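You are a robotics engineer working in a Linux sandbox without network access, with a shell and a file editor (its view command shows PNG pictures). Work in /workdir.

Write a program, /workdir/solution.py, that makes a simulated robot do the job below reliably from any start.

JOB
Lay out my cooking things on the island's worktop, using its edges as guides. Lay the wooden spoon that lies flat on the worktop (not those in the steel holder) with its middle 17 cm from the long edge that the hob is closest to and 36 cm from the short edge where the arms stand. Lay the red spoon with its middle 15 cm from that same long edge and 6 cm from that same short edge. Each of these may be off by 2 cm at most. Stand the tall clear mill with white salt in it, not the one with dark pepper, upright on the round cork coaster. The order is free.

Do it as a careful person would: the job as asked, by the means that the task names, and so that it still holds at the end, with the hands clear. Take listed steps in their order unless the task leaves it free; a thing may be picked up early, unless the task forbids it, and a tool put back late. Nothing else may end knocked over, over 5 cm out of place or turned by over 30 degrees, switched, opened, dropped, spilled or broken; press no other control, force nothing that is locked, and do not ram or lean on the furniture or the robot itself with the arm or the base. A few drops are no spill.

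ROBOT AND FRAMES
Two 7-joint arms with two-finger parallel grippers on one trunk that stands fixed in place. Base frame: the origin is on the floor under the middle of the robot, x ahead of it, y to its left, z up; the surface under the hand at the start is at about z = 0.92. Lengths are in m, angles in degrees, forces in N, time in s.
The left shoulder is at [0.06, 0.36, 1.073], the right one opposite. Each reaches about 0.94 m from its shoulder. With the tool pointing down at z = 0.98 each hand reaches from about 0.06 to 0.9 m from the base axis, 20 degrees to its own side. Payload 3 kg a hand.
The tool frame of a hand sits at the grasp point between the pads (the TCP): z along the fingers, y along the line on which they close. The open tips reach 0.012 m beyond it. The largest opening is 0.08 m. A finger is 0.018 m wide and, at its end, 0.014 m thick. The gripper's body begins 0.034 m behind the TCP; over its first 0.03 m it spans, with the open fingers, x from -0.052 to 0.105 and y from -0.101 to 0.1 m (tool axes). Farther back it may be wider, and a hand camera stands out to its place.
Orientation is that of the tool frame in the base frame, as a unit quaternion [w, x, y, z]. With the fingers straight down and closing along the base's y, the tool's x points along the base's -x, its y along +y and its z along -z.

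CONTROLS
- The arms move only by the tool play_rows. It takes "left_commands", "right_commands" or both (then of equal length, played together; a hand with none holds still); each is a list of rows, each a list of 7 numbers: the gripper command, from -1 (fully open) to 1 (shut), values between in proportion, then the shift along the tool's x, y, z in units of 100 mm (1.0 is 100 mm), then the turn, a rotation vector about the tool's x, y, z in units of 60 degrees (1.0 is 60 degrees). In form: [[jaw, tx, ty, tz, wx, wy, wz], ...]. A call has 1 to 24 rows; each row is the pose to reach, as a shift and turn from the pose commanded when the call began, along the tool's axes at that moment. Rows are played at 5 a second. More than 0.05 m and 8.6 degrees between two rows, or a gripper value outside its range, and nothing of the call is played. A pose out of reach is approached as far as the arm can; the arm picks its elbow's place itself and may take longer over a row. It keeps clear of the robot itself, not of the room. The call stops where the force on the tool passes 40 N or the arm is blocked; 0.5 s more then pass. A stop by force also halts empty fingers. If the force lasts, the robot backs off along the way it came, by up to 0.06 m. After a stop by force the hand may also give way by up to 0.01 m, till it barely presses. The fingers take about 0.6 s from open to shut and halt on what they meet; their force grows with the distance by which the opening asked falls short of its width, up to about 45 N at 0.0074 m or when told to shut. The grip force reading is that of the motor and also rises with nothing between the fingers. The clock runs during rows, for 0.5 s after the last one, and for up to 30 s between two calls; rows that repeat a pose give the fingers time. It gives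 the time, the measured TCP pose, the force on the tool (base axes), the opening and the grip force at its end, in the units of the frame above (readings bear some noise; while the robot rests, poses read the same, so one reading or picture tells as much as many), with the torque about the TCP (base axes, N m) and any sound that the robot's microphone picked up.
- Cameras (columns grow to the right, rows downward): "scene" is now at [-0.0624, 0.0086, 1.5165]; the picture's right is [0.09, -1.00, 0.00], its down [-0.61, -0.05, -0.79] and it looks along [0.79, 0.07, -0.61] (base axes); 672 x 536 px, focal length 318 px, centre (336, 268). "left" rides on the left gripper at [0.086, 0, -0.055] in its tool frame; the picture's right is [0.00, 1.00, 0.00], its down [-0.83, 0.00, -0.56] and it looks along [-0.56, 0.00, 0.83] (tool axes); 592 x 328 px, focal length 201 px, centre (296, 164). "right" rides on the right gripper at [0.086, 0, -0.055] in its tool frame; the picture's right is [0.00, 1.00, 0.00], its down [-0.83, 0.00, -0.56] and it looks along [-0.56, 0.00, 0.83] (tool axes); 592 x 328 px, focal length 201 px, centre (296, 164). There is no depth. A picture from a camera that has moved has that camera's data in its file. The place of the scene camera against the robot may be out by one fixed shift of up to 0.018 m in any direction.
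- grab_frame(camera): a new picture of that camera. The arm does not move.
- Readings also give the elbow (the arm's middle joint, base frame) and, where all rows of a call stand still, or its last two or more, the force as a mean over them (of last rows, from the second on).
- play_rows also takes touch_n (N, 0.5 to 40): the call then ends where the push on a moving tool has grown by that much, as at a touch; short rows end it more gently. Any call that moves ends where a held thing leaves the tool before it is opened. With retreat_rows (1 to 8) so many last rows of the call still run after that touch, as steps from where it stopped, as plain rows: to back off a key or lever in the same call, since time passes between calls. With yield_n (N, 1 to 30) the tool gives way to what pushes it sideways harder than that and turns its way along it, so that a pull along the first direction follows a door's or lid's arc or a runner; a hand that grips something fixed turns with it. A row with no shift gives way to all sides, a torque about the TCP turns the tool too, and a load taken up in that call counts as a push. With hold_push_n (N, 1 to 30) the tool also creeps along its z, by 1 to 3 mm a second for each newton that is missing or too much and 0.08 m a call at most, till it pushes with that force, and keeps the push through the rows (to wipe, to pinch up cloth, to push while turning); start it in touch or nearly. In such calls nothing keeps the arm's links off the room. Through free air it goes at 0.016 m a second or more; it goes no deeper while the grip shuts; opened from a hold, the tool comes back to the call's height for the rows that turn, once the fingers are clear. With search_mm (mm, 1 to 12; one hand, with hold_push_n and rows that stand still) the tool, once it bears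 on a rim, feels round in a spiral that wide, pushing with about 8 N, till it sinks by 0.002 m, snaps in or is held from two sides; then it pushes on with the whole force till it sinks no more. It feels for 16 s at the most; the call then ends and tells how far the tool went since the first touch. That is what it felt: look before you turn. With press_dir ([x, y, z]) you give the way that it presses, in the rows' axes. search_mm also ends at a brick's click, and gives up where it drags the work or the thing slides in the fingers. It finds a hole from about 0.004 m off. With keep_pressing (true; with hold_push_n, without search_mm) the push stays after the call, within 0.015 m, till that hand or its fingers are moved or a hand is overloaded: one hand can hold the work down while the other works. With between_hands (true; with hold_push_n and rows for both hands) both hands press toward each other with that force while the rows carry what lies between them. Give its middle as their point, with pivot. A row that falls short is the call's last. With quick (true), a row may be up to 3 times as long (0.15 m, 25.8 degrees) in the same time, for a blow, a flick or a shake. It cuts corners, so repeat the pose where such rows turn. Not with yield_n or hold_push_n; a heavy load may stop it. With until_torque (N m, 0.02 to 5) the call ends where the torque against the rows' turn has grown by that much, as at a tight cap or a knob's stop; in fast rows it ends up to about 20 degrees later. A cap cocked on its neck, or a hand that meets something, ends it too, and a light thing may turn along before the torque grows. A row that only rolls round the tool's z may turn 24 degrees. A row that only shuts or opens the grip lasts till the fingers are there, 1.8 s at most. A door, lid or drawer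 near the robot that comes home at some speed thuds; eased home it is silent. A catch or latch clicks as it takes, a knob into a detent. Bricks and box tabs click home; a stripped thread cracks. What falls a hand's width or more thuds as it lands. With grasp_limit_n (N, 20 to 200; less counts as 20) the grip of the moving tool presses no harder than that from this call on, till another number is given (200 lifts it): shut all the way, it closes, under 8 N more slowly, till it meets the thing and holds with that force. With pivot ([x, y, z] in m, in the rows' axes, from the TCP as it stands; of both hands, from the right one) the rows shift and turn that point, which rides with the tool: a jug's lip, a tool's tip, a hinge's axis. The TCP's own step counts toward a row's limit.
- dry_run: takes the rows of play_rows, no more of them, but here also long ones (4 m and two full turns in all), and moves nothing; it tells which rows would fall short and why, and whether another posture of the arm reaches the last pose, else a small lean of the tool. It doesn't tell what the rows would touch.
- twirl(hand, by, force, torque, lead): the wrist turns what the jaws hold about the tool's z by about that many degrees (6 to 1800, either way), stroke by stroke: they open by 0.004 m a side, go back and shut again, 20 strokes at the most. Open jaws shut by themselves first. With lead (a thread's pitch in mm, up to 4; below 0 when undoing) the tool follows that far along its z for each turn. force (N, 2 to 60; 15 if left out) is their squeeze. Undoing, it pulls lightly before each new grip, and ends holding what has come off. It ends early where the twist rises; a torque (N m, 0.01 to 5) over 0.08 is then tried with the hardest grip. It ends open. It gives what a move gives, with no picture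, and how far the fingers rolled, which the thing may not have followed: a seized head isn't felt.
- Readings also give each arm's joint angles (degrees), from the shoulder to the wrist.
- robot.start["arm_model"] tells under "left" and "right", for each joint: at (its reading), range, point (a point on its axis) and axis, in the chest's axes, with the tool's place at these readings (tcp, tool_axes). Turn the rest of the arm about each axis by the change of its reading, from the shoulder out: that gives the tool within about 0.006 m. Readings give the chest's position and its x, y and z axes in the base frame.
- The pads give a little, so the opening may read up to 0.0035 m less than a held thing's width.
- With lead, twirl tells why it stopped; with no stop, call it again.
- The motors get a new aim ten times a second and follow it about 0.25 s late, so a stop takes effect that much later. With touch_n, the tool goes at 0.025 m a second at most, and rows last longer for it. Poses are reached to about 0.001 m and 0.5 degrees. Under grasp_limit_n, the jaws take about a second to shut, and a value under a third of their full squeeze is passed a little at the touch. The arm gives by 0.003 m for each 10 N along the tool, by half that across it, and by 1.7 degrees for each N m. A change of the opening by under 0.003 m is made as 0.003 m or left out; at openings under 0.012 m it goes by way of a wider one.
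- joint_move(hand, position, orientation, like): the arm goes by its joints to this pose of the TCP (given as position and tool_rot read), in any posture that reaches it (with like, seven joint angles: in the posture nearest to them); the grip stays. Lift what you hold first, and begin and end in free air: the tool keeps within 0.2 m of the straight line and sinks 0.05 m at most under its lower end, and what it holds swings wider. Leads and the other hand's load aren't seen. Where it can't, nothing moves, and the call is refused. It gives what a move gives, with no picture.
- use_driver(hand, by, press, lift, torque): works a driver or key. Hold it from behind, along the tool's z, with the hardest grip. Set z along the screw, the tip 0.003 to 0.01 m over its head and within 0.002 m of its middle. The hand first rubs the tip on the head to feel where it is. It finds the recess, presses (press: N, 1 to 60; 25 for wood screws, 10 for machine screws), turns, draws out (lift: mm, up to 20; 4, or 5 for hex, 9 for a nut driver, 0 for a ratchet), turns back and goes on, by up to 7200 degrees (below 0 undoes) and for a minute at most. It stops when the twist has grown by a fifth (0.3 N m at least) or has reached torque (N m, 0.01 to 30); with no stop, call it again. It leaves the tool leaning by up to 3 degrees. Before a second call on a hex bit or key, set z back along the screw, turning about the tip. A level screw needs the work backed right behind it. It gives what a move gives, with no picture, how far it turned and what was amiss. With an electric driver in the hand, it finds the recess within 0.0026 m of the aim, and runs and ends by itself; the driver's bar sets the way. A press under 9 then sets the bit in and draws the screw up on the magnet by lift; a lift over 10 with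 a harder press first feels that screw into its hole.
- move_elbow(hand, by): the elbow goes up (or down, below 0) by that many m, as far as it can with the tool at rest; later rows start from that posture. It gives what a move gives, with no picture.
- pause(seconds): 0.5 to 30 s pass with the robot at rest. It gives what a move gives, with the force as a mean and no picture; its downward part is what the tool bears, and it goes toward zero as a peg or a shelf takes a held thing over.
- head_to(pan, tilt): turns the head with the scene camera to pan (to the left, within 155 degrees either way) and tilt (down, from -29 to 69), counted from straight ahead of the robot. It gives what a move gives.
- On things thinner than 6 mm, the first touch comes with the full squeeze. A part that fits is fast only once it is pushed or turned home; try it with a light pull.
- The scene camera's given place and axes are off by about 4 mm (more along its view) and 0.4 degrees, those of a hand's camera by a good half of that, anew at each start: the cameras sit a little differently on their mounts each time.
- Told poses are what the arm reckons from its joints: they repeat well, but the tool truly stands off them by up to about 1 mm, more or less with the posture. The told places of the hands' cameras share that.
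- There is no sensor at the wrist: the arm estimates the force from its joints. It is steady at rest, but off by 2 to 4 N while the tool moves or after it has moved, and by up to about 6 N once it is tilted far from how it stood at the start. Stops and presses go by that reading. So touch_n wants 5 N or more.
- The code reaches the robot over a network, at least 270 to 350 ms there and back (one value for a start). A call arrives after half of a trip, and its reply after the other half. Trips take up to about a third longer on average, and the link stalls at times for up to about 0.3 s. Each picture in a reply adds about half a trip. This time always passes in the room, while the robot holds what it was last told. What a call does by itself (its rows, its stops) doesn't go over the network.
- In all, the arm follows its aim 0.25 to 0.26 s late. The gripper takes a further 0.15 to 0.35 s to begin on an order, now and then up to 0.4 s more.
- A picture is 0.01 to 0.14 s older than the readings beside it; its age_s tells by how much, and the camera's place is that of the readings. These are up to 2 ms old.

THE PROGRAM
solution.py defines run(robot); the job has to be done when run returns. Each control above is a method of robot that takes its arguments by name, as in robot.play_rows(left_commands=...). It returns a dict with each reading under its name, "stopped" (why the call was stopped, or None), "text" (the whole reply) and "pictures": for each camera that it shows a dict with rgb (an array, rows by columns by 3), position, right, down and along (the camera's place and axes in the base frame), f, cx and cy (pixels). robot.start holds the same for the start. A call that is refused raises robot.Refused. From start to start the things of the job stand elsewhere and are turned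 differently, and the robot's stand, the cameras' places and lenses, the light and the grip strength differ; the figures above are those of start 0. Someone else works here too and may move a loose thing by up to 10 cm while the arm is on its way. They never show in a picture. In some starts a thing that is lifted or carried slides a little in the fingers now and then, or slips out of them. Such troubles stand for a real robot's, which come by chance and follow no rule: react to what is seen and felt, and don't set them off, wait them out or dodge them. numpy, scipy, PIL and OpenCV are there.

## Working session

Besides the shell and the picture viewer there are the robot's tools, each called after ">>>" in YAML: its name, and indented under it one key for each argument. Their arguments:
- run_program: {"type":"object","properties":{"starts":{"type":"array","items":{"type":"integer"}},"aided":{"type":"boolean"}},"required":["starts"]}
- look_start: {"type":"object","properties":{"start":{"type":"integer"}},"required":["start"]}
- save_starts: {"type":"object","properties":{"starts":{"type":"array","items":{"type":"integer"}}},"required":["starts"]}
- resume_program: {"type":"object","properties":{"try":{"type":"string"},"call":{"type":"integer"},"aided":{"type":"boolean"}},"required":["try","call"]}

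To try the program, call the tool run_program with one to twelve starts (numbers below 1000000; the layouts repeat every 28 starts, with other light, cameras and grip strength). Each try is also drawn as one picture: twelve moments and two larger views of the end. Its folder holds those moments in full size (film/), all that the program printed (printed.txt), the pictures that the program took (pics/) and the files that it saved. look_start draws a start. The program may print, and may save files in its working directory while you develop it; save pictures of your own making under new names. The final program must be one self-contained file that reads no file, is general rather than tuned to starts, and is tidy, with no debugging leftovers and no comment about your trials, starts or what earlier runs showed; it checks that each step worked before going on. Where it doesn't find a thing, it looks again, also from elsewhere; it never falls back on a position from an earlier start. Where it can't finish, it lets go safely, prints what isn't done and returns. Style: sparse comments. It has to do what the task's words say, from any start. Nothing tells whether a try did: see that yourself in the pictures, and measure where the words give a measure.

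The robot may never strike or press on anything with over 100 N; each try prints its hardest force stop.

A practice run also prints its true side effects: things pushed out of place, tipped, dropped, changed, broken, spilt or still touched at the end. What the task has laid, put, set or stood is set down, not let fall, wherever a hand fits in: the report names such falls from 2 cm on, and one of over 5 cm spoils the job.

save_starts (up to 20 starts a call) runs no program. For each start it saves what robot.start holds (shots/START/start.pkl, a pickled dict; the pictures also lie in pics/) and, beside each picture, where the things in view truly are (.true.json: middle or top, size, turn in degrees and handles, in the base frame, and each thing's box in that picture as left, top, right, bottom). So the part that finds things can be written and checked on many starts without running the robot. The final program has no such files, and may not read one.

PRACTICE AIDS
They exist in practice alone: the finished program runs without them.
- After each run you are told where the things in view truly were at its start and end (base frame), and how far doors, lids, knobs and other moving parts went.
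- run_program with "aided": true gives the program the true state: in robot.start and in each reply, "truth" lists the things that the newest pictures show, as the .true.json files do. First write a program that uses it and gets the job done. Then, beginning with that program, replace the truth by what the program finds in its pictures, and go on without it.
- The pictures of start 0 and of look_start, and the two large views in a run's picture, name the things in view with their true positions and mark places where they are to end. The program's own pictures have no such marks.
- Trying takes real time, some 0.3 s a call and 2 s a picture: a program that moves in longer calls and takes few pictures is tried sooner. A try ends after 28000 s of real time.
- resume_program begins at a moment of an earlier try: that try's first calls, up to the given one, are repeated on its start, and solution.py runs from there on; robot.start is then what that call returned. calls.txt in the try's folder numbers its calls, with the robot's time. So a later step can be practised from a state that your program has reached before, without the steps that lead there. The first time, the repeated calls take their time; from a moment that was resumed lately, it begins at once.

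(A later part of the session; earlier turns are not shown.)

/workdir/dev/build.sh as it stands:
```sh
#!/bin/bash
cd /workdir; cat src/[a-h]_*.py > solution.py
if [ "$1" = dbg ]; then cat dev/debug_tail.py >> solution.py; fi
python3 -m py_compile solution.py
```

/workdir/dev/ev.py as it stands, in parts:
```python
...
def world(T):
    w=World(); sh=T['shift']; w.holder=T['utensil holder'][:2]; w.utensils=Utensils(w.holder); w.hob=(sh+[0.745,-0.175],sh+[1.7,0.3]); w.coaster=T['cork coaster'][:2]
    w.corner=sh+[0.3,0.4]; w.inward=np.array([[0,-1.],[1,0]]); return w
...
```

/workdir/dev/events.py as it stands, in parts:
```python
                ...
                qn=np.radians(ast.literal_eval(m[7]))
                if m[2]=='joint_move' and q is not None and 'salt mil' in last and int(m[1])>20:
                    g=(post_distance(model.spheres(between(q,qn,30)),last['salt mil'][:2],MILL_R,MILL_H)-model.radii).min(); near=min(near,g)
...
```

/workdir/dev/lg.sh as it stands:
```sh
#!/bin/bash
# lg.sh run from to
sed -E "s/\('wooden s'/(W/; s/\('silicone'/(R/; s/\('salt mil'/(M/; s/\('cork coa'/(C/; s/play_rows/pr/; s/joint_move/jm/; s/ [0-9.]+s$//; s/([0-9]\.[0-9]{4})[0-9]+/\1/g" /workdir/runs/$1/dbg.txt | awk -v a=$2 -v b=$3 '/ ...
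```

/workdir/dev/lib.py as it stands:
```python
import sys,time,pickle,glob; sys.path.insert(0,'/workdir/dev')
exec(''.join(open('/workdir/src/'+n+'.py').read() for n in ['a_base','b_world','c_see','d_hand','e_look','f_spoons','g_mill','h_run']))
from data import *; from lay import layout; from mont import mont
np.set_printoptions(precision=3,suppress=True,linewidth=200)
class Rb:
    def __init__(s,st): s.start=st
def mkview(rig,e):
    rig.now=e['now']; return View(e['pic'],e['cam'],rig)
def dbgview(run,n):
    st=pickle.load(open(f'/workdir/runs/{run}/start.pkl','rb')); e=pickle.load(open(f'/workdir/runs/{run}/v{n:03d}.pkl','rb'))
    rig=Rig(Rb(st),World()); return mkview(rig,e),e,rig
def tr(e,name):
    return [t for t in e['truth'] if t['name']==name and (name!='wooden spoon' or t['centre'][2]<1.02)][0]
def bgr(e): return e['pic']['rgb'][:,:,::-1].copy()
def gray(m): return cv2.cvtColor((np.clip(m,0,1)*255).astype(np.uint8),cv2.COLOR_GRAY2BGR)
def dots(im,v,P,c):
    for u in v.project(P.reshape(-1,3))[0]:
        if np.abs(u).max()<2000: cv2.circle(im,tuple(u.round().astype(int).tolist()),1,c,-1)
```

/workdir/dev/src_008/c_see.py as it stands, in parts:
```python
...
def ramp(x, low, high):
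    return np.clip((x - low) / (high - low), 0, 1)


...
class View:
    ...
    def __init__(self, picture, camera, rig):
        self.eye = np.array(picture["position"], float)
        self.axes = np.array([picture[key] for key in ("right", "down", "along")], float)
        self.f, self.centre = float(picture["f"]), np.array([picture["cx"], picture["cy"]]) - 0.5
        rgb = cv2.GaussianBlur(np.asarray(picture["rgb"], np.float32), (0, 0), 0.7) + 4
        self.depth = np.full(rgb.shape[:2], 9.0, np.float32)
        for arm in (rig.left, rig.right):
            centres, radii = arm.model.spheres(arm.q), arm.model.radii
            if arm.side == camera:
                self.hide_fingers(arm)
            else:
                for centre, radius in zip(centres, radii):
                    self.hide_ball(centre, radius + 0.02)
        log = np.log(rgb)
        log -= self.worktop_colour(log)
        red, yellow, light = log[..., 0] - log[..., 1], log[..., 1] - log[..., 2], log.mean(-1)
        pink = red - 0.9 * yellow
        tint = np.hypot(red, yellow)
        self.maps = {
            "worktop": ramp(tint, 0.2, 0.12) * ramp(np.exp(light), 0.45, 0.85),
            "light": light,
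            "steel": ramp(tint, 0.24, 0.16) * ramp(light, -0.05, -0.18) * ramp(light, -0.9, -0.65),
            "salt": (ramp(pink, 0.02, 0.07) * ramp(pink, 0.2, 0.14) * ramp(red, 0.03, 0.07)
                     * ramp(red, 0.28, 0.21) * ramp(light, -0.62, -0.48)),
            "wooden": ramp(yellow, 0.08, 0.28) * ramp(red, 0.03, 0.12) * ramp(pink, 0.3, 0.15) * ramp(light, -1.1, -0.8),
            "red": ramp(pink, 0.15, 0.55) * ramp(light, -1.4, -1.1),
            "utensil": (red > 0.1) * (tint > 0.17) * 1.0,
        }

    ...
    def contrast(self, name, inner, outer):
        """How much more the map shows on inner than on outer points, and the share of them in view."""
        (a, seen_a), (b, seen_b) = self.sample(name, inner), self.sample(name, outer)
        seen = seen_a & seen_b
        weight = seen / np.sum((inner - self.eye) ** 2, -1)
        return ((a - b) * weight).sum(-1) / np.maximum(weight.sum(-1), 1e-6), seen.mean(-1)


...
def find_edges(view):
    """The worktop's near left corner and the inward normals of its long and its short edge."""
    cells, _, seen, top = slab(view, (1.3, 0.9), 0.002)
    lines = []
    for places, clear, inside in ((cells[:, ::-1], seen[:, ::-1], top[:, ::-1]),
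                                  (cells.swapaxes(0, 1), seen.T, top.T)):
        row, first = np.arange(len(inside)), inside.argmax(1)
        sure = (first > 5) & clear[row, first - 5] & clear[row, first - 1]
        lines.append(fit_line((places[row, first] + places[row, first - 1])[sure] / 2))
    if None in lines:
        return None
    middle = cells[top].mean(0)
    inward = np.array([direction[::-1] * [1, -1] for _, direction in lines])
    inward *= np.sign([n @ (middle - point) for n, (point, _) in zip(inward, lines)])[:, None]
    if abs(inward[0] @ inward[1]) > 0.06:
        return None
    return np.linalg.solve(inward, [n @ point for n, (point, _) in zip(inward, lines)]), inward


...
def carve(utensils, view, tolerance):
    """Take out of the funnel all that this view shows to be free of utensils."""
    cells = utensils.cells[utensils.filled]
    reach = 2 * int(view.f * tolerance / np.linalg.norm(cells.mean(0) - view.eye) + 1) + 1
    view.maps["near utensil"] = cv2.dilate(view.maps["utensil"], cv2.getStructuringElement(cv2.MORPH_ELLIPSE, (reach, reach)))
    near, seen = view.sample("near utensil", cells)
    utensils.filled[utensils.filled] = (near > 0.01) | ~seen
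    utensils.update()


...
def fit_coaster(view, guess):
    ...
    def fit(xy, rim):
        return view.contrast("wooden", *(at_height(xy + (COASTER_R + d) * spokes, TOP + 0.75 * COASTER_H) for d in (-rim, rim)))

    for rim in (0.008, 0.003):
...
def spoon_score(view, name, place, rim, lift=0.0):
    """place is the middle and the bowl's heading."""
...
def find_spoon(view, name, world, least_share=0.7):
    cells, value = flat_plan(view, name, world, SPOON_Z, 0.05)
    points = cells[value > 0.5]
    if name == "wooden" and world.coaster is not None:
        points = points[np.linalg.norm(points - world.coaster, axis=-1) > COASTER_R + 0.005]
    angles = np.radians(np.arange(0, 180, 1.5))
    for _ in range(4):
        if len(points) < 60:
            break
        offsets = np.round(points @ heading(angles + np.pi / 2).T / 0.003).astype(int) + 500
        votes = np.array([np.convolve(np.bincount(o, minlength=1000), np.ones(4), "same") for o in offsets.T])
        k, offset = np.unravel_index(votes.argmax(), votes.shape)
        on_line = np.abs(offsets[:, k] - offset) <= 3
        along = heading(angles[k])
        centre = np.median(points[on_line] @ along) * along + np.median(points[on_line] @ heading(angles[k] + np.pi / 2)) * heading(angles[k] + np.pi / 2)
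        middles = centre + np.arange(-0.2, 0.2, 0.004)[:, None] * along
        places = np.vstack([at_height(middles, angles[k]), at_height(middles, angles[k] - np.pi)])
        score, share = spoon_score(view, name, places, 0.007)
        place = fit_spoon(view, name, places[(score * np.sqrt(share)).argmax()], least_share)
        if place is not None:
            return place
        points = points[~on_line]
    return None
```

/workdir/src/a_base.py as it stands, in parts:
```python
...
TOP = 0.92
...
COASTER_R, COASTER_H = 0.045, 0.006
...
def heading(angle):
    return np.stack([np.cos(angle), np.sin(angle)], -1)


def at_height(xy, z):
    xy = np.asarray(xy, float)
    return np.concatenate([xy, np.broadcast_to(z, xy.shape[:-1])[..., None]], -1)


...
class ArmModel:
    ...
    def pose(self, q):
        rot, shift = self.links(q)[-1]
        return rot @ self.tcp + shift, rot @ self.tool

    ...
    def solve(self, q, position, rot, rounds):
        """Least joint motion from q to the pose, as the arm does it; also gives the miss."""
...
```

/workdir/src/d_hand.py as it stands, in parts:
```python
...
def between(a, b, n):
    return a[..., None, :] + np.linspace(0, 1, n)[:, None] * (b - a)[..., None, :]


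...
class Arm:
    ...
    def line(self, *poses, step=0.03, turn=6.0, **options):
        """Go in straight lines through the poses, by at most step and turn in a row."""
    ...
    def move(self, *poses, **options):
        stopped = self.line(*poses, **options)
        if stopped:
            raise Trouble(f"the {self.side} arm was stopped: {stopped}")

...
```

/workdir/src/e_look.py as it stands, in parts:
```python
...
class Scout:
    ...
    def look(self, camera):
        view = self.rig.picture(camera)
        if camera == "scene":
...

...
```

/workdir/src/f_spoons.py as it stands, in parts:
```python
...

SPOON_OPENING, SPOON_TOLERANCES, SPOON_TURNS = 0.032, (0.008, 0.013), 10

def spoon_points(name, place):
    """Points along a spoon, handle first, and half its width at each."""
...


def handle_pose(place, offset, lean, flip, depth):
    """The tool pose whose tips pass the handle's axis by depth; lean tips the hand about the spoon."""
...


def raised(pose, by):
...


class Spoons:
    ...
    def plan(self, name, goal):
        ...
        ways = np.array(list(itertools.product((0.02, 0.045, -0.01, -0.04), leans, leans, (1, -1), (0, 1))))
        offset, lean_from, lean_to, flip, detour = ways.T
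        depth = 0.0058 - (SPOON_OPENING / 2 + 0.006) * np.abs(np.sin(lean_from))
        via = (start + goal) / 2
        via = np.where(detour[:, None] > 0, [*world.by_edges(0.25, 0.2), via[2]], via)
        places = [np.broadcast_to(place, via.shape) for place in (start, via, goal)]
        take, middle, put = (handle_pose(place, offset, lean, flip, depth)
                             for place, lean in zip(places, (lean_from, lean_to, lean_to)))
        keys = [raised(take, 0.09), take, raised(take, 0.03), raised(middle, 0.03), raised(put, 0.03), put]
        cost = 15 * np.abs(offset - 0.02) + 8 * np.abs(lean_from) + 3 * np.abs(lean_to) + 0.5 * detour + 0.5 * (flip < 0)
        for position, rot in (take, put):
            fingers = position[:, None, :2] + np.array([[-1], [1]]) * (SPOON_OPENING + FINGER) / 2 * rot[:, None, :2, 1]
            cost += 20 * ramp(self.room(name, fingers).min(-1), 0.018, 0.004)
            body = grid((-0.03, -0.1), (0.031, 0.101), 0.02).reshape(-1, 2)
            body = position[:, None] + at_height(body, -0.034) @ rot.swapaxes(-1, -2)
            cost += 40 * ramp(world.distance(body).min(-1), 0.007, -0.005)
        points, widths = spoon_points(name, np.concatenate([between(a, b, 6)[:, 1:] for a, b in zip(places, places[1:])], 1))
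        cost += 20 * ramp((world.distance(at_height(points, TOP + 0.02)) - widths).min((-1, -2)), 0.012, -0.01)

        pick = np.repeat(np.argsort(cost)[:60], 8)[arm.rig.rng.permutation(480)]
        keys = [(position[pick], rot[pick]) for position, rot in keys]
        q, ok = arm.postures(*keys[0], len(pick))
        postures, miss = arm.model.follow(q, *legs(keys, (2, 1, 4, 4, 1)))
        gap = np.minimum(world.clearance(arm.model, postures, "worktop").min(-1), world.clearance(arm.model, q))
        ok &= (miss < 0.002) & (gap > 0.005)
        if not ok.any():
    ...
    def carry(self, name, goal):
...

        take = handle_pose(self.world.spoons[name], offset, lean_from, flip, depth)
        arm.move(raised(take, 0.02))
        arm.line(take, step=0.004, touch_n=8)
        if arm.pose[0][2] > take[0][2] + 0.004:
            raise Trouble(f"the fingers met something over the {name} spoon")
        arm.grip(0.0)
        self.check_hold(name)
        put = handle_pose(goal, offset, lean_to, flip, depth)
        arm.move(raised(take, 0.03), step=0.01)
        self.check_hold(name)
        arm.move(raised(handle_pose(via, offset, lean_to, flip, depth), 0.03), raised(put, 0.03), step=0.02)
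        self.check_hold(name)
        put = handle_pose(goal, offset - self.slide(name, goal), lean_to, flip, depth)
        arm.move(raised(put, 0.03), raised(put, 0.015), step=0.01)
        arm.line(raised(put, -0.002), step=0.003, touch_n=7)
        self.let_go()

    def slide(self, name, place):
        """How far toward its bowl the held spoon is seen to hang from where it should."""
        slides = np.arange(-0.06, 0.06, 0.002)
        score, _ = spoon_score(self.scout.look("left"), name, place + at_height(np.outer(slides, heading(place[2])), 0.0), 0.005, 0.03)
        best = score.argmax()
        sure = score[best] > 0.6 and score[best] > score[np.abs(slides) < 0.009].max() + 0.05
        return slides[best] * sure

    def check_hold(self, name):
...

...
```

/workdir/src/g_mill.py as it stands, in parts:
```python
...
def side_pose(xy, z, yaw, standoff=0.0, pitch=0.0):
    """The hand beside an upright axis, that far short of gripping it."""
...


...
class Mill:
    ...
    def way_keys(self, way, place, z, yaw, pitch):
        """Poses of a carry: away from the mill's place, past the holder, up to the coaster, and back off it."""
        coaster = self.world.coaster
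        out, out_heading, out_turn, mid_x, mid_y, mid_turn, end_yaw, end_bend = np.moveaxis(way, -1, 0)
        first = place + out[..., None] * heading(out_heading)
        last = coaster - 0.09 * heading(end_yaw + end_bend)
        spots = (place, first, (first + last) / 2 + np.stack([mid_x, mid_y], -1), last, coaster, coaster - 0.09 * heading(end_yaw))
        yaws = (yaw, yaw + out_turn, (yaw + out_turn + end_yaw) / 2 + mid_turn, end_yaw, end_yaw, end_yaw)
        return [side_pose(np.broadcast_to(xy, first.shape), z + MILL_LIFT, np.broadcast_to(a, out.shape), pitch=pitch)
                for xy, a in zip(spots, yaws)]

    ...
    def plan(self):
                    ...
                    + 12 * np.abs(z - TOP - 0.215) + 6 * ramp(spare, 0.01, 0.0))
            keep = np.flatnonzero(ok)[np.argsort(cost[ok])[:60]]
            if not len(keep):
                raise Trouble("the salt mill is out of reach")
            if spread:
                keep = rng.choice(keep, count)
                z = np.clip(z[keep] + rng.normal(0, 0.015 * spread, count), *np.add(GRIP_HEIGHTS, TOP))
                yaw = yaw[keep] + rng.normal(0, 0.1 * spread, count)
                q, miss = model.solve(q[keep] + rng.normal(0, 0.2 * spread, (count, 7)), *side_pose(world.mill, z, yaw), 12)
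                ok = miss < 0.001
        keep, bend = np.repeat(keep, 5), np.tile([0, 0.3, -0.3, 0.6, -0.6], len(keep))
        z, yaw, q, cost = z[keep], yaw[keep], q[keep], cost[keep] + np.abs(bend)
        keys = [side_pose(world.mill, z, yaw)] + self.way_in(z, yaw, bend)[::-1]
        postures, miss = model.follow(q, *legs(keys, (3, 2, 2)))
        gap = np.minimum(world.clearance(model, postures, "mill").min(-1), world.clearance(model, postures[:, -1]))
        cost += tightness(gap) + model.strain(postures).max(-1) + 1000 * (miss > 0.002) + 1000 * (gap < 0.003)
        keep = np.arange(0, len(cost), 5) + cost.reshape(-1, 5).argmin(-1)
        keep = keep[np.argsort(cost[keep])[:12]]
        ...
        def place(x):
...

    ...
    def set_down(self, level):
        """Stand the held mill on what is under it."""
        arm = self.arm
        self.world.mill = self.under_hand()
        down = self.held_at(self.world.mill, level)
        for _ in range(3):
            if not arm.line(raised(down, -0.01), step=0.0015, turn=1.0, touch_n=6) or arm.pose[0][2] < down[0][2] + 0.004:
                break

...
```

```bash
cd /workdir; python3 - <<'E'
def sub(f,a,b):
    s=open(f).read(); assert s.count(a)==1,(f,a,s.count(a)); open(f,'w').write(s.replace(a,b))
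c='src/c_see.py'
sub(c,'''            "wooden": ramp(yellow, 0.08, 0.28) * ramp(red, 0.03, 0.12) * ramp(pink, 0.3, 0.15) * ramp(light, -1.1, -0.8),
''','''            "wooden": (ramp(yellow, 0.08, 0.28) * ramp(red, 0.03, 0.12) * ramp(pink, 0.3, 0.15)
                       * ramp(light, -1.1, -0.8)),
''')
sub(c,'''    view.maps["near utensil"] = cv2.dilate(view.maps["utensil"], cv2.getStructuringElement(cv2.MORPH_ELLIPSE, (reach, reach)))
''','''    disc = cv2.getStructuringElement(cv2.MORPH_ELLIPSE, (reach, reach))
    view.maps["near utensil"] = cv2.dilate(view.maps["utensil"], disc)
''')
sub(c,'''        return view.contrast("wooden", *(at_height(xy + (COASTER_R + d) * spokes, TOP + 0.75 * COASTER_H) for d in (-rim, rim)))
''','''        rings = (at_height(xy + (COASTER_R + d) * spokes, TOP + 0.75 * COASTER_H) for d in (-rim, rim))
        return view.contrast("wooden", *rings)
''')
sub(c,'''        along = heading(angles[k])
        centre = np.median(points[on_line] @ along) * along + np.median(points[on_line] @ heading(angles[k] + np.pi / 2)) * heading(angles[k] + np.pi / 2)
        middles = centre + np.arange(-0.2, 0.2, 0.004)[:, None] * along
''','''        axes = heading(angles[k] + np.array([0, np.pi / 2]))
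        centre = np.median(points[on_line] @ axes.T, axis=0) @ axes
        middles = centre + np.arange(-0.2, 0.2, 0.004)[:, None] * axes[0]
''')
sub(c,'''    """The worktop's near left corner and the inward normals of its long and its short edge."""''','''    """The worktop's near corner on the hob's side, and the inward normals of its long and its short edge."""''')
f='src/f_spoons.py'
sub(f,'''        cost = 15 * np.abs(offset - 0.02) + 8 * np.abs(lean_from) + 3 * np.abs(lean_to) + 0.5 * detour + 0.5 * (flip < 0)
''','''        cost = 15 * np.abs(offset - 0.02) + 8 * np.abs(lean_from) + 3 * np.abs(lean_to) + 0.5 * (detour + (flip < 0))
''')
sub(f,'''        points, widths = spoon_points(name, np.concatenate([between(a, b, 6)[:, 1:] for a, b in zip(places, places[1:])], 1))
''','''        passed = np.concatenate([between(a, b, 6)[:, 1:] for a, b in zip(places, places[1:])], 1)
        points, widths = spoon_points(name, passed)
''')
sub(f,'''        score, _ = spoon_score(self.scout.look("left"), name, place + at_height(np.outer(slides, heading(place[2])), 0.0), 0.005, 0.03)
''','''        places = place + at_height(np.outer(slides, heading(place[2])), 0.0)
        score, _ = spoon_score(self.scout.look("left"), name, places, 0.005, SPOON_LIFT)
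''')
s=open(f).read()
s=s.replace('SPOON_OPENING, SPOON_TOLERANCES, SPOON_TURNS = 0.032, (0.008, 0.013), 10','SPOON_OPENING, SPOON_LIFT = 0.032, 0.03\nSPOON_TOLERANCES, SPOON_TURNS = (0.008, 0.013), 10')
s=s.replace('''        keys = [raised(take, 0.09), take, raised(take, 0.03), raised(middle, 0.03), raised(put, 0.03), put]
''','''        keys = [raised(take, 0.09), take, *(raised(pose, SPOON_LIFT) for pose in (take, middle, put)), put]
''')
s=s.replace('''        put = handle_pose(goal, offset, lean_to, flip, depth)
        arm.move(raised(take, 0.03), step=0.01)
        self.check_hold(name)
        arm.move(raised(handle_pose(via, offset, lean_to, flip, depth), 0.03), raised(put, 0.03), step=0.02)
''','''        arm.move(raised(take, SPOON_LIFT), step=0.01)
        self.check_hold(name)
        way = (raised(handle_pose(place, offset, lean_to, flip, depth), SPOON_LIFT) for place in (via, goal))
        arm.move(*way, step=0.02)
''')
s=s.replace('arm.move(raised(put, 0.03), raised(put, 0.015), step=0.01)','arm.move(raised(put, SPOON_LIFT), raised(put, SPOON_LIFT / 2), step=0.01)')
open(f,'w').write(s)
g='src/g_mill.py'
sub(g,'''        spots = (place, first, (first + last) / 2 + np.stack([mid_x, mid_y], -1), last, coaster, coaster - 0.09 * heading(end_yaw))
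''','''        middle = (first + last) / 2 + np.stack([mid_x, mid_y], -1)
        spots = (place, first, middle, last, coaster, coaster - 0.09 * heading(end_yaw))
''')
sub(g,'''                q, miss = model.solve(q[keep] + rng.normal(0, 0.2 * spread, (count, 7)), *side_pose(world.mill, z, yaw), 12)
''','''                q = q[keep] + rng.normal(0, 0.2 * spread, (count, 7))
                q, miss = model.solve(q, *side_pose(world.mill, z, yaw), 12)
''')
sub(g,'''            if not arm.line(raised(down, -0.01), step=0.0015, turn=1.0, touch_n=6) or arm.pose[0][2] < down[0][2] + 0.004:
''','''            touched = arm.line(raised(down, -0.01), step=0.0015, turn=1.0, touch_n=6)
            if not touched or arm.pose[0][2] < down[0][2] + 0.004:
''')
E
grep -n "0\.03\b" src/f_spoons.py; awk 'length>120{print FILENAME":"FNR": "$0}' src/*.py; dev/build.sh dbg
```

```text
5:SPOON_OPENING, SPOON_LIFT = 0.032, 0.03
89:            body = grid((-0.03, -0.1), (0.031, 0.101), 0.02).reshape(-1, 2)
```

>>> run_program:
  starts: [212,213,214,215,216,217,218,219,220,221,222,223]

```text
start 212: the program ran to its end; ended at 208 s after 117 calls; force stops 0; side effects: none; picture: runs/012_start212/film.png
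truly, at the start (base frame, m): wooden spoon middle [0.401, 0.116, 0.927], turned 90.0 degrees; island far end top [0.55, 0.08, 0.92], turned 90.0 degrees; silicone spoon middle [0.491, 0.199, 0.927], turned 90.0 degrees; salt mill middle [0.896, -0.32, 1.085], turned -27.0 degrees; cork coaster middle [0.414, -0.14, 0.923], turned -106.0 degrees; wooden spoon middle [0.725, -0.208, 1.117], turned -153.0 degrees; wooden spoon middle [0.745, -0.166, 1.104], turned 129.0 degrees; wooden spoon middle [0.742, -0.185, 1.08], turned 131.0 degrees; silicone spatula middle [0.769, -0.163, 1.077], turned 121.0 degrees; utensil holder middle [0.765, -0.195, 1.02], turned 90.0 degrees
truly, at the end (base frame, m): wooden spoon middle [0.705, 0.279, 0.927], turned 90.0 degrees; island far end top [0.55, 0.08, 0.92], turned 90.0 degrees; silicone spoon middle [0.409, 0.3, 0.927], turned 89.0 degrees; salt mill middle [0.416, -0.14, 1.091], turned 16.0 degrees; cork coaster middle [0.414, -0.14, 0.923], turned -106.0 degrees; salt mill top middle [0.416, -0.14, 1.283], turned to 0.0 degrees (shut 0.0, open 360.0)
truly, parts that move: salt mill top turns from 0 (shut) to 360 (open) degrees: -0 at the start, -0 to -0 on the way, 0 at the end; pepper mill top turns from 0 (shut) to 360 (open) degrees: 0 at the start, 0 to 0 on the way, 0 at the end
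Done.

start 213: the program ran to its end; ended at 194 s after 108 calls; force stops 0; side effects: none; picture: runs/012_start213/film.png
truly, at the start (base frame, m): wooden spoon middle [0.627, -0.033, 0.927], turned 90.0 degrees; island far end top [0.6, 0.03, 0.92], turned 90.0 degrees; silicone spoon middle [0.72, 0.034, 0.927], turned 90.0 degrees; salt mill middle [0.908, -0.35, 1.085], turned -94.0 degrees; cork coaster middle [0.517, -0.089, 0.923], turned -118.0 degrees; wooden spoon middle [0.775, -0.258, 1.117], turned -153.0 degrees; wooden spoon middle [0.795, -0.216, 1.104], turned 129.0 degrees; wooden spoon middle [0.792, -0.235, 1.08], turned 131.0 degrees; silicone spatula middle [0.819, -0.213, 1.077], turned 121.0 degrees; utensil holder middle [0.815, -0.245, 1.02], turned 90.0 degrees
truly, at the end (base frame, m): wooden spoon middle [0.758, 0.228, 0.927], turned 90.0 degrees; island far end top [0.6, 0.03, 0.92], turned 90.0 degrees; silicone spoon middle [0.457, 0.249, 0.927], turned 90.0 degrees; salt mill middle [0.517, -0.087, 1.091], turned -61.0 degrees; cork coaster middle [0.517, -0.089, 0.923], turned -118.0 degrees; salt mill top middle [0.517, -0.087, 1.283], turned to -0.7 degrees (shut 0.0, open 360.0)
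truly, parts that move: salt mill top turns from 0 (shut) to 360 (open) degrees: -0 at the start, -0.7 to -0 on the way, -0.7 at the end; right front burner knob turns from 0 (shut) to 160 (open) degrees: 0 at the start, 0 to 0 on the way, 0 at the end; pepper mill top turns from 0 (shut) to 360 (open) degrees: 0 at the start, 0 to 0 on the way, 0 at the end
Done.

start 214: the program ran to its end; ended at 194 s after 105 calls; force stops 0; side effects: none; picture: runs/012_start214/film.png
truly, at the start (base frame, m): wooden spoon middle [0.332, 0.148, 0.927], turned 90.0 degrees; island far end top [0.5, 0.03, 0.92], turned 90.0 degrees; silicone spoon middle [0.442, -0.009, 0.927], turned 90.0 degrees; salt mill middle [0.953, -0.348, 1.085], turned 120.0 degrees; cork coaster middle [0.355, -0.212, 0.923], turned 6.0 degrees; wooden spoon middle [0.675, -0.258, 1.117], turned -153.0 degrees; wooden spoon middle [0.695, -0.216, 1.104], turned 129.0 degrees; wooden spoon middle [0.692, -0.235, 1.08], turned 131.0 degrees; silicone spatula middle [0.719, -0.213, 1.077], turned 121.0 degrees; utensil holder middle [0.715, -0.245, 1.02], turned 90.0 degrees
truly, at the end (base frame, m): wooden spoon middle [0.66, 0.231, 0.927], turned 90.0 degrees; island far end top [0.5, 0.03, 0.92], turned 90.0 degrees; silicone spoon middle [0.358, 0.249, 0.927], turned 90.0 degrees; salt mill middle [0.352, -0.209, 1.091], turned -162.0 degrees; cork coaster middle [0.355, -0.212, 0.923], turned 6.0 degrees; salt mill top middle [0.353, -0.209, 1.283], turned to 0.0 degrees (shut 0.0, open 360.0)
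truly, parts that move: salt mill top turns from 0 (shut) to 360 (open) degrees: -0 at the start, -0 to -0 on the way, 0 at the end; right front burner knob turns from 0 (shut) to 160 (open) degrees: 0 at the start, 0 to 0 on the way, 0 at the end; pepper mill top turns from 0 (shut) to 360 (open) degrees: 0 at the start, 0 to 0 on the way, 0 at the end
Done.

start 215: the program ran to its end; ended at 246 s after 146 calls; force stops 0; side effects: none; picture: runs/012_start215/film.png
truly, at the start (base frame, m): wooden spoon middle [0.334, 0.28, 0.927], turned 90.0 degrees; island far end top [0.5, 0.08, 0.92], turned 90.0 degrees; silicone spoon middle [0.326, -0.056, 0.927], turned 90.0 degrees; salt mill middle [0.9, -0.171, 1.085], turned -68.0 degrees; cork coaster middle [0.432, -0.249, 0.923], turned -1.0 degrees; wooden spoon middle [0.675, -0.208, 1.117], turned -153.0 degrees; wooden spoon middle [0.695, -0.166, 1.104], turned 129.0 degrees; wooden spoon middle [0.692, -0.185, 1.08], turned 131.0 degrees; silicone spatula middle [0.719, -0.163, 1.077], turned 121.0 degrees; utensil holder middle [0.715, -0.195, 1.02], turned 90.0 degrees
truly, at the end (base frame, m): wooden spoon middle [0.656, 0.282, 0.927], turned 90.0 degrees; island far end top [0.5, 0.08, 0.92], turned 90.0 degrees; silicone spoon middle [0.36, 0.305, 0.927], turned 90.0 degrees; salt mill middle [0.427, -0.243, 1.091], turned -20.0 degrees; cork coaster middle [0.432, -0.249, 0.923], turned -1.0 degrees; salt mill top middle [0.427, -0.243, 1.283], turned to 0.1 degrees (shut 0.0, open 360.0)
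truly, parts that move: salt mill top turns from 0 (shut) to 360 (open) degrees: -0 at the start, -0 to 0.1 on the way, 0.1 at the end; right front burner knob turns from 0 (shut) to 160 (open) degrees: 0 at the start, 0 to 0 on the way, 0 at the end; pepper mill top turns from 0 (shut) to 360 (open) degrees: 0 at the start, 0 to 0 on the way, 0 at the end
Done.

start 216: the program ran to its end; ended at 195 s after 105 calls; force stops 0; side effects: none; picture: runs/012_start216/film.png
truly, at the start (base frame, m): wooden spoon middle [0.579, 0.021, 0.927], turned 90.0 degrees; island far end top [0.5, 0.08, 0.92], turned 90.0 degrees; silicone spoon middle [0.653, 0.096, 0.927], turned 90.0 degrees; salt mill middle [0.816, -0.384, 1.085], turned 39.0 degrees; cork coaster middle [0.358, -0.226, 0.923], turned 39.0 degrees; wooden spoon middle [0.675, -0.208, 1.117], turned -153.0 degrees; wooden spoon middle [0.695, -0.166, 1.104], turned 129.0 degrees; wooden spoon middle [0.692, -0.185, 1.08], turned 131.0 degrees; silicone spatula middle [0.719, -0.163, 1.077], turned 121.0 degrees; utensil holder middle [0.715, -0.195, 1.02], turned 90.0 degrees; right front burner cap middle [0.892, 0.217, 0.949], turned -180.0 degrees
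truly, at the end (base frame, m): wooden spoon middle [0.66, 0.278, 0.927], turned 90.0 degrees; island far end top [0.5, 0.08, 0.92], turned 90.0 degrees; silicone spoon middle [0.359, 0.297, 0.927], turned 90.0 degrees; salt mill middle [0.358, -0.224, 1.091], turned 109.0 degrees; cork coaster middle [0.358, -0.226, 0.923], turned 39.0 degrees; salt mill top middle [0.358, -0.224, 1.283], turned to -0.0 degrees (shut 0.0, open 360.0)
truly, parts that move: salt mill top turns from 0 (shut) to 360 (open) degrees: -0 at the start, -0 to -0 on the way, -0 at the end; right front burner knob turns from 0 (shut) to 160 (open) degrees: 0 at the start, 0 to 0 on the way, 0 at the end
Done.

start 217: the program ran to its end; ended at 176 s after 101 calls; force stops 0; side effects: none; picture: runs/012_start217/film.png
truly, at the start (base frame, m): wooden spoon middle [0.595, 0.241, 0.927], turned 90.0 degrees; island far end top [0.5, 0.03, 0.92], turned 90.0 degrees; silicone spoon middle [0.395, 0.167, 0.927], turned 90.0 degrees; salt mill middle [0.876, -0.41, 1.085], turned 120.0 degrees; cork coaster middle [0.435, -0.297, 0.923], turned 77.0 degrees; wooden spoon middle [0.675, -0.258, 1.117], turned -153.0 degrees; wooden spoon middle [0.695, -0.216, 1.104], turned 129.0 degrees; wooden spoon middle [0.692, -0.235, 1.08], turned 131.0 degrees; silicone spatula middle [0.719, -0.213, 1.077], turned 121.0 degrees; utensil holder middle [0.715, -0.245, 1.02], turned 90.0 degrees
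truly, at the end (base frame, m): wooden spoon middle [0.656, 0.229, 0.927], turned 90.0 degrees; island far end top [0.5, 0.03, 0.92], turned 90.0 degrees; silicone spoon middle [0.354, 0.251, 0.927], turned 90.0 degrees; salt mill middle [0.434, -0.291, 1.091], turned -173.0 degrees; cork coaster middle [0.435, -0.297, 0.923], turned 77.0 degrees; salt mill top middle [0.434, -0.291, 1.283], turned to -0.0 degrees (shut 0.0, open 360.0)
truly, parts that move: salt mill top turns from 0 (shut) to 360 (open) degrees: -0 at the start, -0 to -0 on the way, -0 at the end; right front burner knob turns from 0 (shut) to 160 (open) degrees: 0 at the start, 0 to 0 on the way, 0 at the end; pepper mill top turns from 0 (shut) to 360 (open) degrees: 0 at the start, 0 to 0 on the way, 0 at the end
Done.

start 218: the program ran to its end; ended at 182 s after 102 calls; force stops 0; side effects: none; picture: runs/012_start218/film.png
truly, at the start (base frame, m): wooden spoon middle [0.327, -0.073, 0.927], turned 90.0 degrees; island far end top [0.5, -0.02, 0.92], turned 90.0 degrees; silicone spoon middle [0.46, 0.155, 0.927], turned 90.0 degrees; salt mill middle [0.873, -0.471, 1.085], turned 68.0 degrees; cork coaster middle [0.496, -0.358, 0.923], turned 127.0 degrees; wooden spoon middle [0.695, -0.266, 1.104], turned 129.0 degrees; wooden spoon middle [0.675, -0.308, 1.117], turned -153.0 degrees; wooden spoon middle [0.692, -0.285, 1.08], turned 131.0 degrees; silicone spatula middle [0.719, -0.263, 1.077], turned 121.0 degrees; utensil holder middle [0.715, -0.295, 1.02], turned 90.0 degrees
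truly, at the end (base frame, m): wooden spoon middle [0.658, 0.182, 0.927], turned 90.0 degrees; island far end top [0.5, -0.02, 0.92], turned 90.0 degrees; silicone spoon middle [0.355, 0.199, 0.927], turned 90.0 degrees; salt mill middle [0.497, -0.356, 1.091], turned 115.0 degrees; cork coaster middle [0.496, -0.358, 0.923], turned 127.0 degrees; salt mill top middle [0.497, -0.356, 1.283], turned to 0.1 degrees (shut 0.0, open 360.0)
truly, parts that move: salt mill top turns from 0 (shut) to 360 (open) degrees: -0 at the start, -0.1 to 0.1 on the way, 0.1 at the end; right front burner knob turns from 0 (shut) to 160 (open) degrees: 0 at the start, 0 to 0 on the way, 0 at the end; pepper mill top turns from 0 (shut) to 360 (open) degrees: 0 at the start, 0 to 0 on the way, 0 at the end
Done.

start 219: the program ran to its end; ended at 226 s after 119 calls; force stops 0; side effects: none; picture: runs/012_start219/film.png
truly, at the start (base frame, m): wooden spoon middle [0.535, -0.06, 0.927], turned 90.0 degrees; island far end top [0.5, 0.03, 0.92], turned 90.0 degrees; silicone spoon middle [0.469, -0.032, 0.927], turned 90.0 degrees; salt mill middle [0.999, -0.373, 1.085], turned 162.0 degrees; cork coaster middle [0.374, -0.043, 0.923], turned -20.0 degrees; wooden spoon middle [0.675, -0.258, 1.117], turned -153.0 degrees; wooden spoon middle [0.695, -0.216, 1.104], turned 129.0 degrees; wooden spoon middle [0.692, -0.235, 1.08], turned 131.0 degrees; silicone spatula middle [0.719, -0.213, 1.077], turned 121.0 degrees; utensil holder middle [0.715, -0.245, 1.02], turned 90.0 degrees
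truly, at the end (base frame, m): wooden spoon middle [0.656, 0.232, 0.927], turned 89.0 degrees; island far end top [0.5, 0.03, 0.92], turned 90.0 degrees; silicone spoon middle [0.353, 0.251, 0.927], turned 90.0 degrees; salt mill middle [0.371, -0.043, 1.091], turned -100.0 degrees; cork coaster middle [0.374, -0.043, 0.923], turned -20.0 degrees; salt mill top middle [0.371, -0.043, 1.283], turned to 0.8 degrees (shut 0.0, open 360.0)
truly, parts that move: right front burner knob turns from 0 (shut) to 160 (open) degrees: 0 at the start, 0 to 0 on the way, 0 at the end; salt mill top turns from 0 (shut) to 360 (open) degrees: -0 at the start, -0 to 0.8 on the way, 0.8 at the end; pepper mill top turns from 0 (shut) to 360 (open) degrees: 0 at the start, 0 to 0 on the way, 0 at the end
Done.

start 220: the program ran to its end; ended at 194 s after 107 calls; force stops 0; side effects: none; picture: runs/012_start220/film.png
truly, at the start (base frame, m): wooden spoon middle [0.435, 0.005, 0.927], turned 90.0 degrees; island far end top [0.5, -0.02, 0.92], turned 90.0 degrees; silicone spoon middle [0.351, 0.022, 0.927], turned 90.0 degrees; salt mill middle [0.853, -0.398, 1.085], turned 64.0 degrees; cork coaster middle [0.458, -0.35, 0.923], turned -50.0 degrees; wooden spoon middle [0.675, -0.308, 1.117], turned -153.0 degrees; wooden spoon middle [0.695, -0.266, 1.104], turned 129.0 degrees; wooden spoon middle [0.692, -0.285, 1.08], turned 131.0 degrees; silicone spatula middle [0.719, -0.263, 1.077], turned 121.0 degrees; utensil holder middle [0.715, -0.295, 1.02], turned 90.0 degrees; salt mill top middle [0.853, -0.398, 1.277], turned to -0.0 degrees (shut 0.0, open 360.0)
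truly, at the end (base frame, m): wooden spoon middle [0.658, 0.18, 0.927], turned 90.0 degrees; island far end top [0.5, -0.02, 0.92], turned 90.0 degrees; silicone spoon middle [0.355, 0.199, 0.927], turned 90.0 degrees; salt mill middle [0.454, -0.346, 1.091], turned 94.0 degrees; cork coaster middle [0.458, -0.35, 0.923], turned -50.0 degrees; salt mill top middle [0.454, -0.346, 1.283], turned to 0.0 degrees (shut 0.0, open 360.0)
truly, parts that move: salt mill top turns from 0 (shut) to 360 (open) degrees: -0 at the start, -0 to -0 on the way, 0 at the end; pepper mill top turns from 0 (shut) to 360 (open) degrees: 0 at the start, 0 to 0 on the way, 0 at the end
Done.

start 221: the program ran to its end; ended at 197 s after 106 calls; force stops 0; side effects: none; picture: runs/012_start221/film.png
truly, at the start (base frame, m): wooden spoon middle [0.609, 0.08, 0.927], turned 90.0 degrees; island far end top [0.55, 0.03, 0.92], turned 90.0 degrees; silicone spoon middle [0.387, 0.046, 0.927], turned 90.0 degrees; salt mill middle [0.91, -0.357, 1.085], turned -38.0 degrees; cork coaster middle [0.384, -0.237, 0.923], turned 83.0 degrees; wooden spoon middle [0.725, -0.258, 1.117], turned -153.0 degrees; wooden spoon middle [0.745, -0.216, 1.104], turned 129.0 degrees; wooden spoon middle [0.742, -0.235, 1.08], turned 131.0 degrees; silicone spatula middle [0.769, -0.213, 1.077], turned 121.0 degrees; utensil holder middle [0.765, -0.245, 1.02], turned 90.0 degrees; salt mill top middle [0.91, -0.357, 1.277], turned to -0.0 degrees (shut 0.0, open 360.0); right front burner cap middle [0.942, 0.167, 0.949], turned -180.0 degrees
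truly, at the end (base frame, m): wooden spoon middle [0.705, 0.233, 0.927], turned 90.0 degrees; island far end top [0.55, 0.03, 0.92], turned 90.0 degrees; silicone spoon middle [0.403, 0.25, 0.927], turned 90.0 degrees; salt mill middle [0.382, -0.232, 1.091], turned 14.0 degrees; cork coaster middle [0.384, -0.237, 0.923], turned 83.0 degrees; salt mill top middle [0.382, -0.232, 1.283], turned to -0.1 degrees (shut 0.0, open 360.0)
truly, parts that move: salt mill top turns from 0 (shut) to 360 (open) degrees: -0 at the start, -0.1 to -0 on the way, -0.1 at the end; pepper mill top turns from 0 (shut) to 360 (open) degrees: 0 at the start, 0 to 0 on the way, 0 at the end
Done.

start 222: the program ran to its end; ended at 188 s after 102 calls; force stops 0; side effects: none; picture: runs/012_start222/film.png
truly, at the start (base frame, m): wooden spoon middle [0.4, 0.136, 0.927], turned 90.0 degrees; island far end top [0.5, 0.03, 0.92], turned 90.0 degrees; silicone spoon middle [0.532, -0.045, 0.927], turned 90.0 degrees; salt mill middle [0.836, -0.414, 1.085], turned 60.0 degrees; cork coaster middle [0.52, -0.273, 0.923], turned 143.0 degrees; wooden spoon middle [0.675, -0.258, 1.117], turned -153.0 degrees; wooden spoon middle [0.695, -0.216, 1.104], turned 129.0 degrees; wooden spoon middle [0.692, -0.235, 1.08], turned 131.0 degrees; silicone spatula middle [0.719, -0.213, 1.077], turned 121.0 degrees; utensil holder middle [0.715, -0.245, 1.02], turned 90.0 degrees
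truly, at the end (base frame, m): wooden spoon middle [0.66, 0.233, 0.927], turned 90.0 degrees; island far end top [0.5, 0.03, 0.92], turned 90.0 degrees; silicone spoon middle [0.358, 0.255, 0.927], turned 90.0 degrees; salt mill middle [0.522, -0.272, 1.091], turned 100.0 degrees; cork coaster middle [0.52, -0.273, 0.923], turned 143.0 degrees
truly, parts that move: salt mill top turns from 0 (shut) to 360 (open) degrees: -0 at the start, -0 to 0.5 on the way, 0.5 at the end; right front burner knob turns from 0 (shut) to 160 (open) degrees: 0 at the start, 0 to 0 on the way, 0 at the end; pepper mill top turns from 0 (shut) to 360 (open) degrees: 0 at the start, 0 to 0 on the way, 0 at the end
Done.

start 223: the program ran to its end; ended at 195 s after 105 calls; force stops 0; side effects: none; picture: runs/012_start223/film.png
truly, at the start (base frame, m): wooden spoon middle [0.394, 0.115, 0.927], turned 90.0 degrees; island far end top [0.5, 0.03, 0.92], turned 90.0 degrees; silicone spoon middle [0.531, 0.1, 0.927], turned 90.0 degrees; salt mill middle [0.93, -0.451, 1.085], turned 27.0 degrees; cork coaster middle [0.45, -0.295, 0.923], turned 92.0 degrees; wooden spoon middle [0.675, -0.258, 1.117], turned -153.0 degrees; wooden spoon middle [0.695, -0.216, 1.104], turned 129.0 degrees; wooden spoon middle [0.692, -0.235, 1.08], turned 131.0 degrees; silicone spatula middle [0.719, -0.213, 1.077], turned 121.0 degrees; utensil holder middle [0.715, -0.245, 1.02], turned 90.0 degrees
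truly, at the end (base frame, m): wooden spoon middle [0.657, 0.231, 0.927], turned 90.0 degrees; island far end top [0.5, 0.03, 0.92], turned 90.0 degrees; silicone spoon middle [0.355, 0.252, 0.927], turned 90.0 degrees; salt mill middle [0.448, -0.292, 1.091], turned 101.0 degrees; cork coaster middle [0.45, -0.295, 0.923], turned 92.0 degrees; salt mill top middle [0.448, -0.291, 1.283], turned to -0.6 degrees (shut 0.0, open 360.0)
truly, parts that move: salt mill top turns from 0 (shut) to 360 (open) degrees: -0 at the start, -0.6 to -0 on the way, -0.6 at the end; pepper mill top turns from 0 (shut) to 360 (open) degrees: 0 at the start, 0 to 0 on the way, 0 at the end
Done.
```

```bash
cd /workdir; export OMP_NUM_THREADS=1 OPENBLAS_NUM_THREADS=1; ls runs/012_start215 | grep -v '^v[0-9]' ; sed -i "s/ and 'salt mil' in last and/ and 'salt mil' in last and/" dev/events.py; python3 dev/events.py '012*'; dev/lg.sh 012_start215 14 100 150 | grep -E "miss|next_move|slide|sight|stopped|!" | cut -c1-110; df -h /workdir | tail -1
```

```text
calls.txt
dbg.txt
film
film.png
pics
printed.txt
solution.py
start.pkl
212 near 1000 stops 1 moved [] holds [0.212, 0.0688] [0.2219, 0.0] slides [] []
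213 near 1000 stops 1 moved [] holds [0.2949, 0.0] slides [] []
214 near 1000 stops 1 moved [] holds [0.2148, 0.0] slides [] []
215 near 1000 stops 2 moved [] holds [0.2856, 0.0] [0.3121, 0.032] [0.3025, 0.0325] [0.3109, 0.0] [0.3041, 0.0] slides [] []
216 near 1000 stops 1 moved [] holds [0.215, 0.0] slides [] []
217 near 1000 stops 1 moved [] holds [0.2145, 0.0] slides [] []
218 near 1000 stops 1 moved [] holds [0.2141, 0.0] slides [] []
219 near 1000 stops 1 moved [] holds [0.2004, 0.0] slides [] []
220 near 1000 stops 1 moved [] holds [0.241, 0.0975] [0.2342, 0.0] slides [] []
221 near 1000 stops 1 moved [] holds [0.2149, 0.0] slides [] []
222 near 1000 stops 1 moved [] holds [0.2145, 0.0] slides [] []
223 near 1000 stops 1 moved [] holds [0.2145, 0.0] slides [] []
  miss ['wooden'] -> 0.3201 
  miss ['red'] -> 0.3621 
  next_move [] -> ['wooden', [0.6578, 0.281, 1.5657]] 
  sight ['wooden'] -> 0.0016 
  sight ['wooden'] -> 0.0006 
  slide ['wooden'] -> -0.0 
28 pr left t 60.0 [0.6576, 0.2413, 0.9356] w 0.0111 F [-1.1, 0.5, 2.6] q [17, 17, -6, 121, 0, 34, -78] stopped
  miss ['wooden'] -> 0.0091 
  miss ['red'] -> 0.362 
  next_move [] -> ['wooden', [0.6573, 0.281, 1.5671]] 
  sight ['wooden'] -> 0.0036 
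  sight ['wooden'] -> 0.0015 
  slide ['wooden'] -> -0.0 
  miss ['wooden'] -> 0.0032 
  miss ['red'] -> 0.3614 
  next_move [] -> ['red', [0.3574, 0.3009, 1.5679]] 
  sight ['red'] -> 0.0014 
  sight ['red'] -> 0.0015 
  slide ['red'] -> 0.0 
64 pr left t 122.0 [0.3577, 0.3208, 0.9339] w 0.0111 F [-0.4, 1.4, 2.8] q [4, -31, 4, 172, 3, 40, -84] stopped
  miss ['wooden'] -> 0.0034 
  miss ['red'] -> 0.0071 
87 pr right t 162.1 [0.8852, -0.197, 1.2269] w 0.0524 F [3.1, -1.8, 6.5] q [-12, 48, 24, 54, 77, 65, 80] stopp
/dev/vda        252G  4.2G   77G   6% /
```

```bash
cd /workdir; sed -i 's/touched = arm.line(raised(down, -0.01), step=0.0015/touched = arm.line(raised(down, -0.018), step=0.0015/' src/g_mill.py; dev/build.sh dbg; python3 -c "
print([ (s,s%28) for s in (1009,1010,1011,1013,1015,1016,1017,1019,1020,1027,1031,1025)])"
```

```text
[(1009, 1), (1010, 2), (1011, 3), (1013, 5), (1015, 7), (1016, 8), (1017, 9), (1019, 11), (1020, 12), (1027, 19), (1031, 23), (1025, 17)]
```

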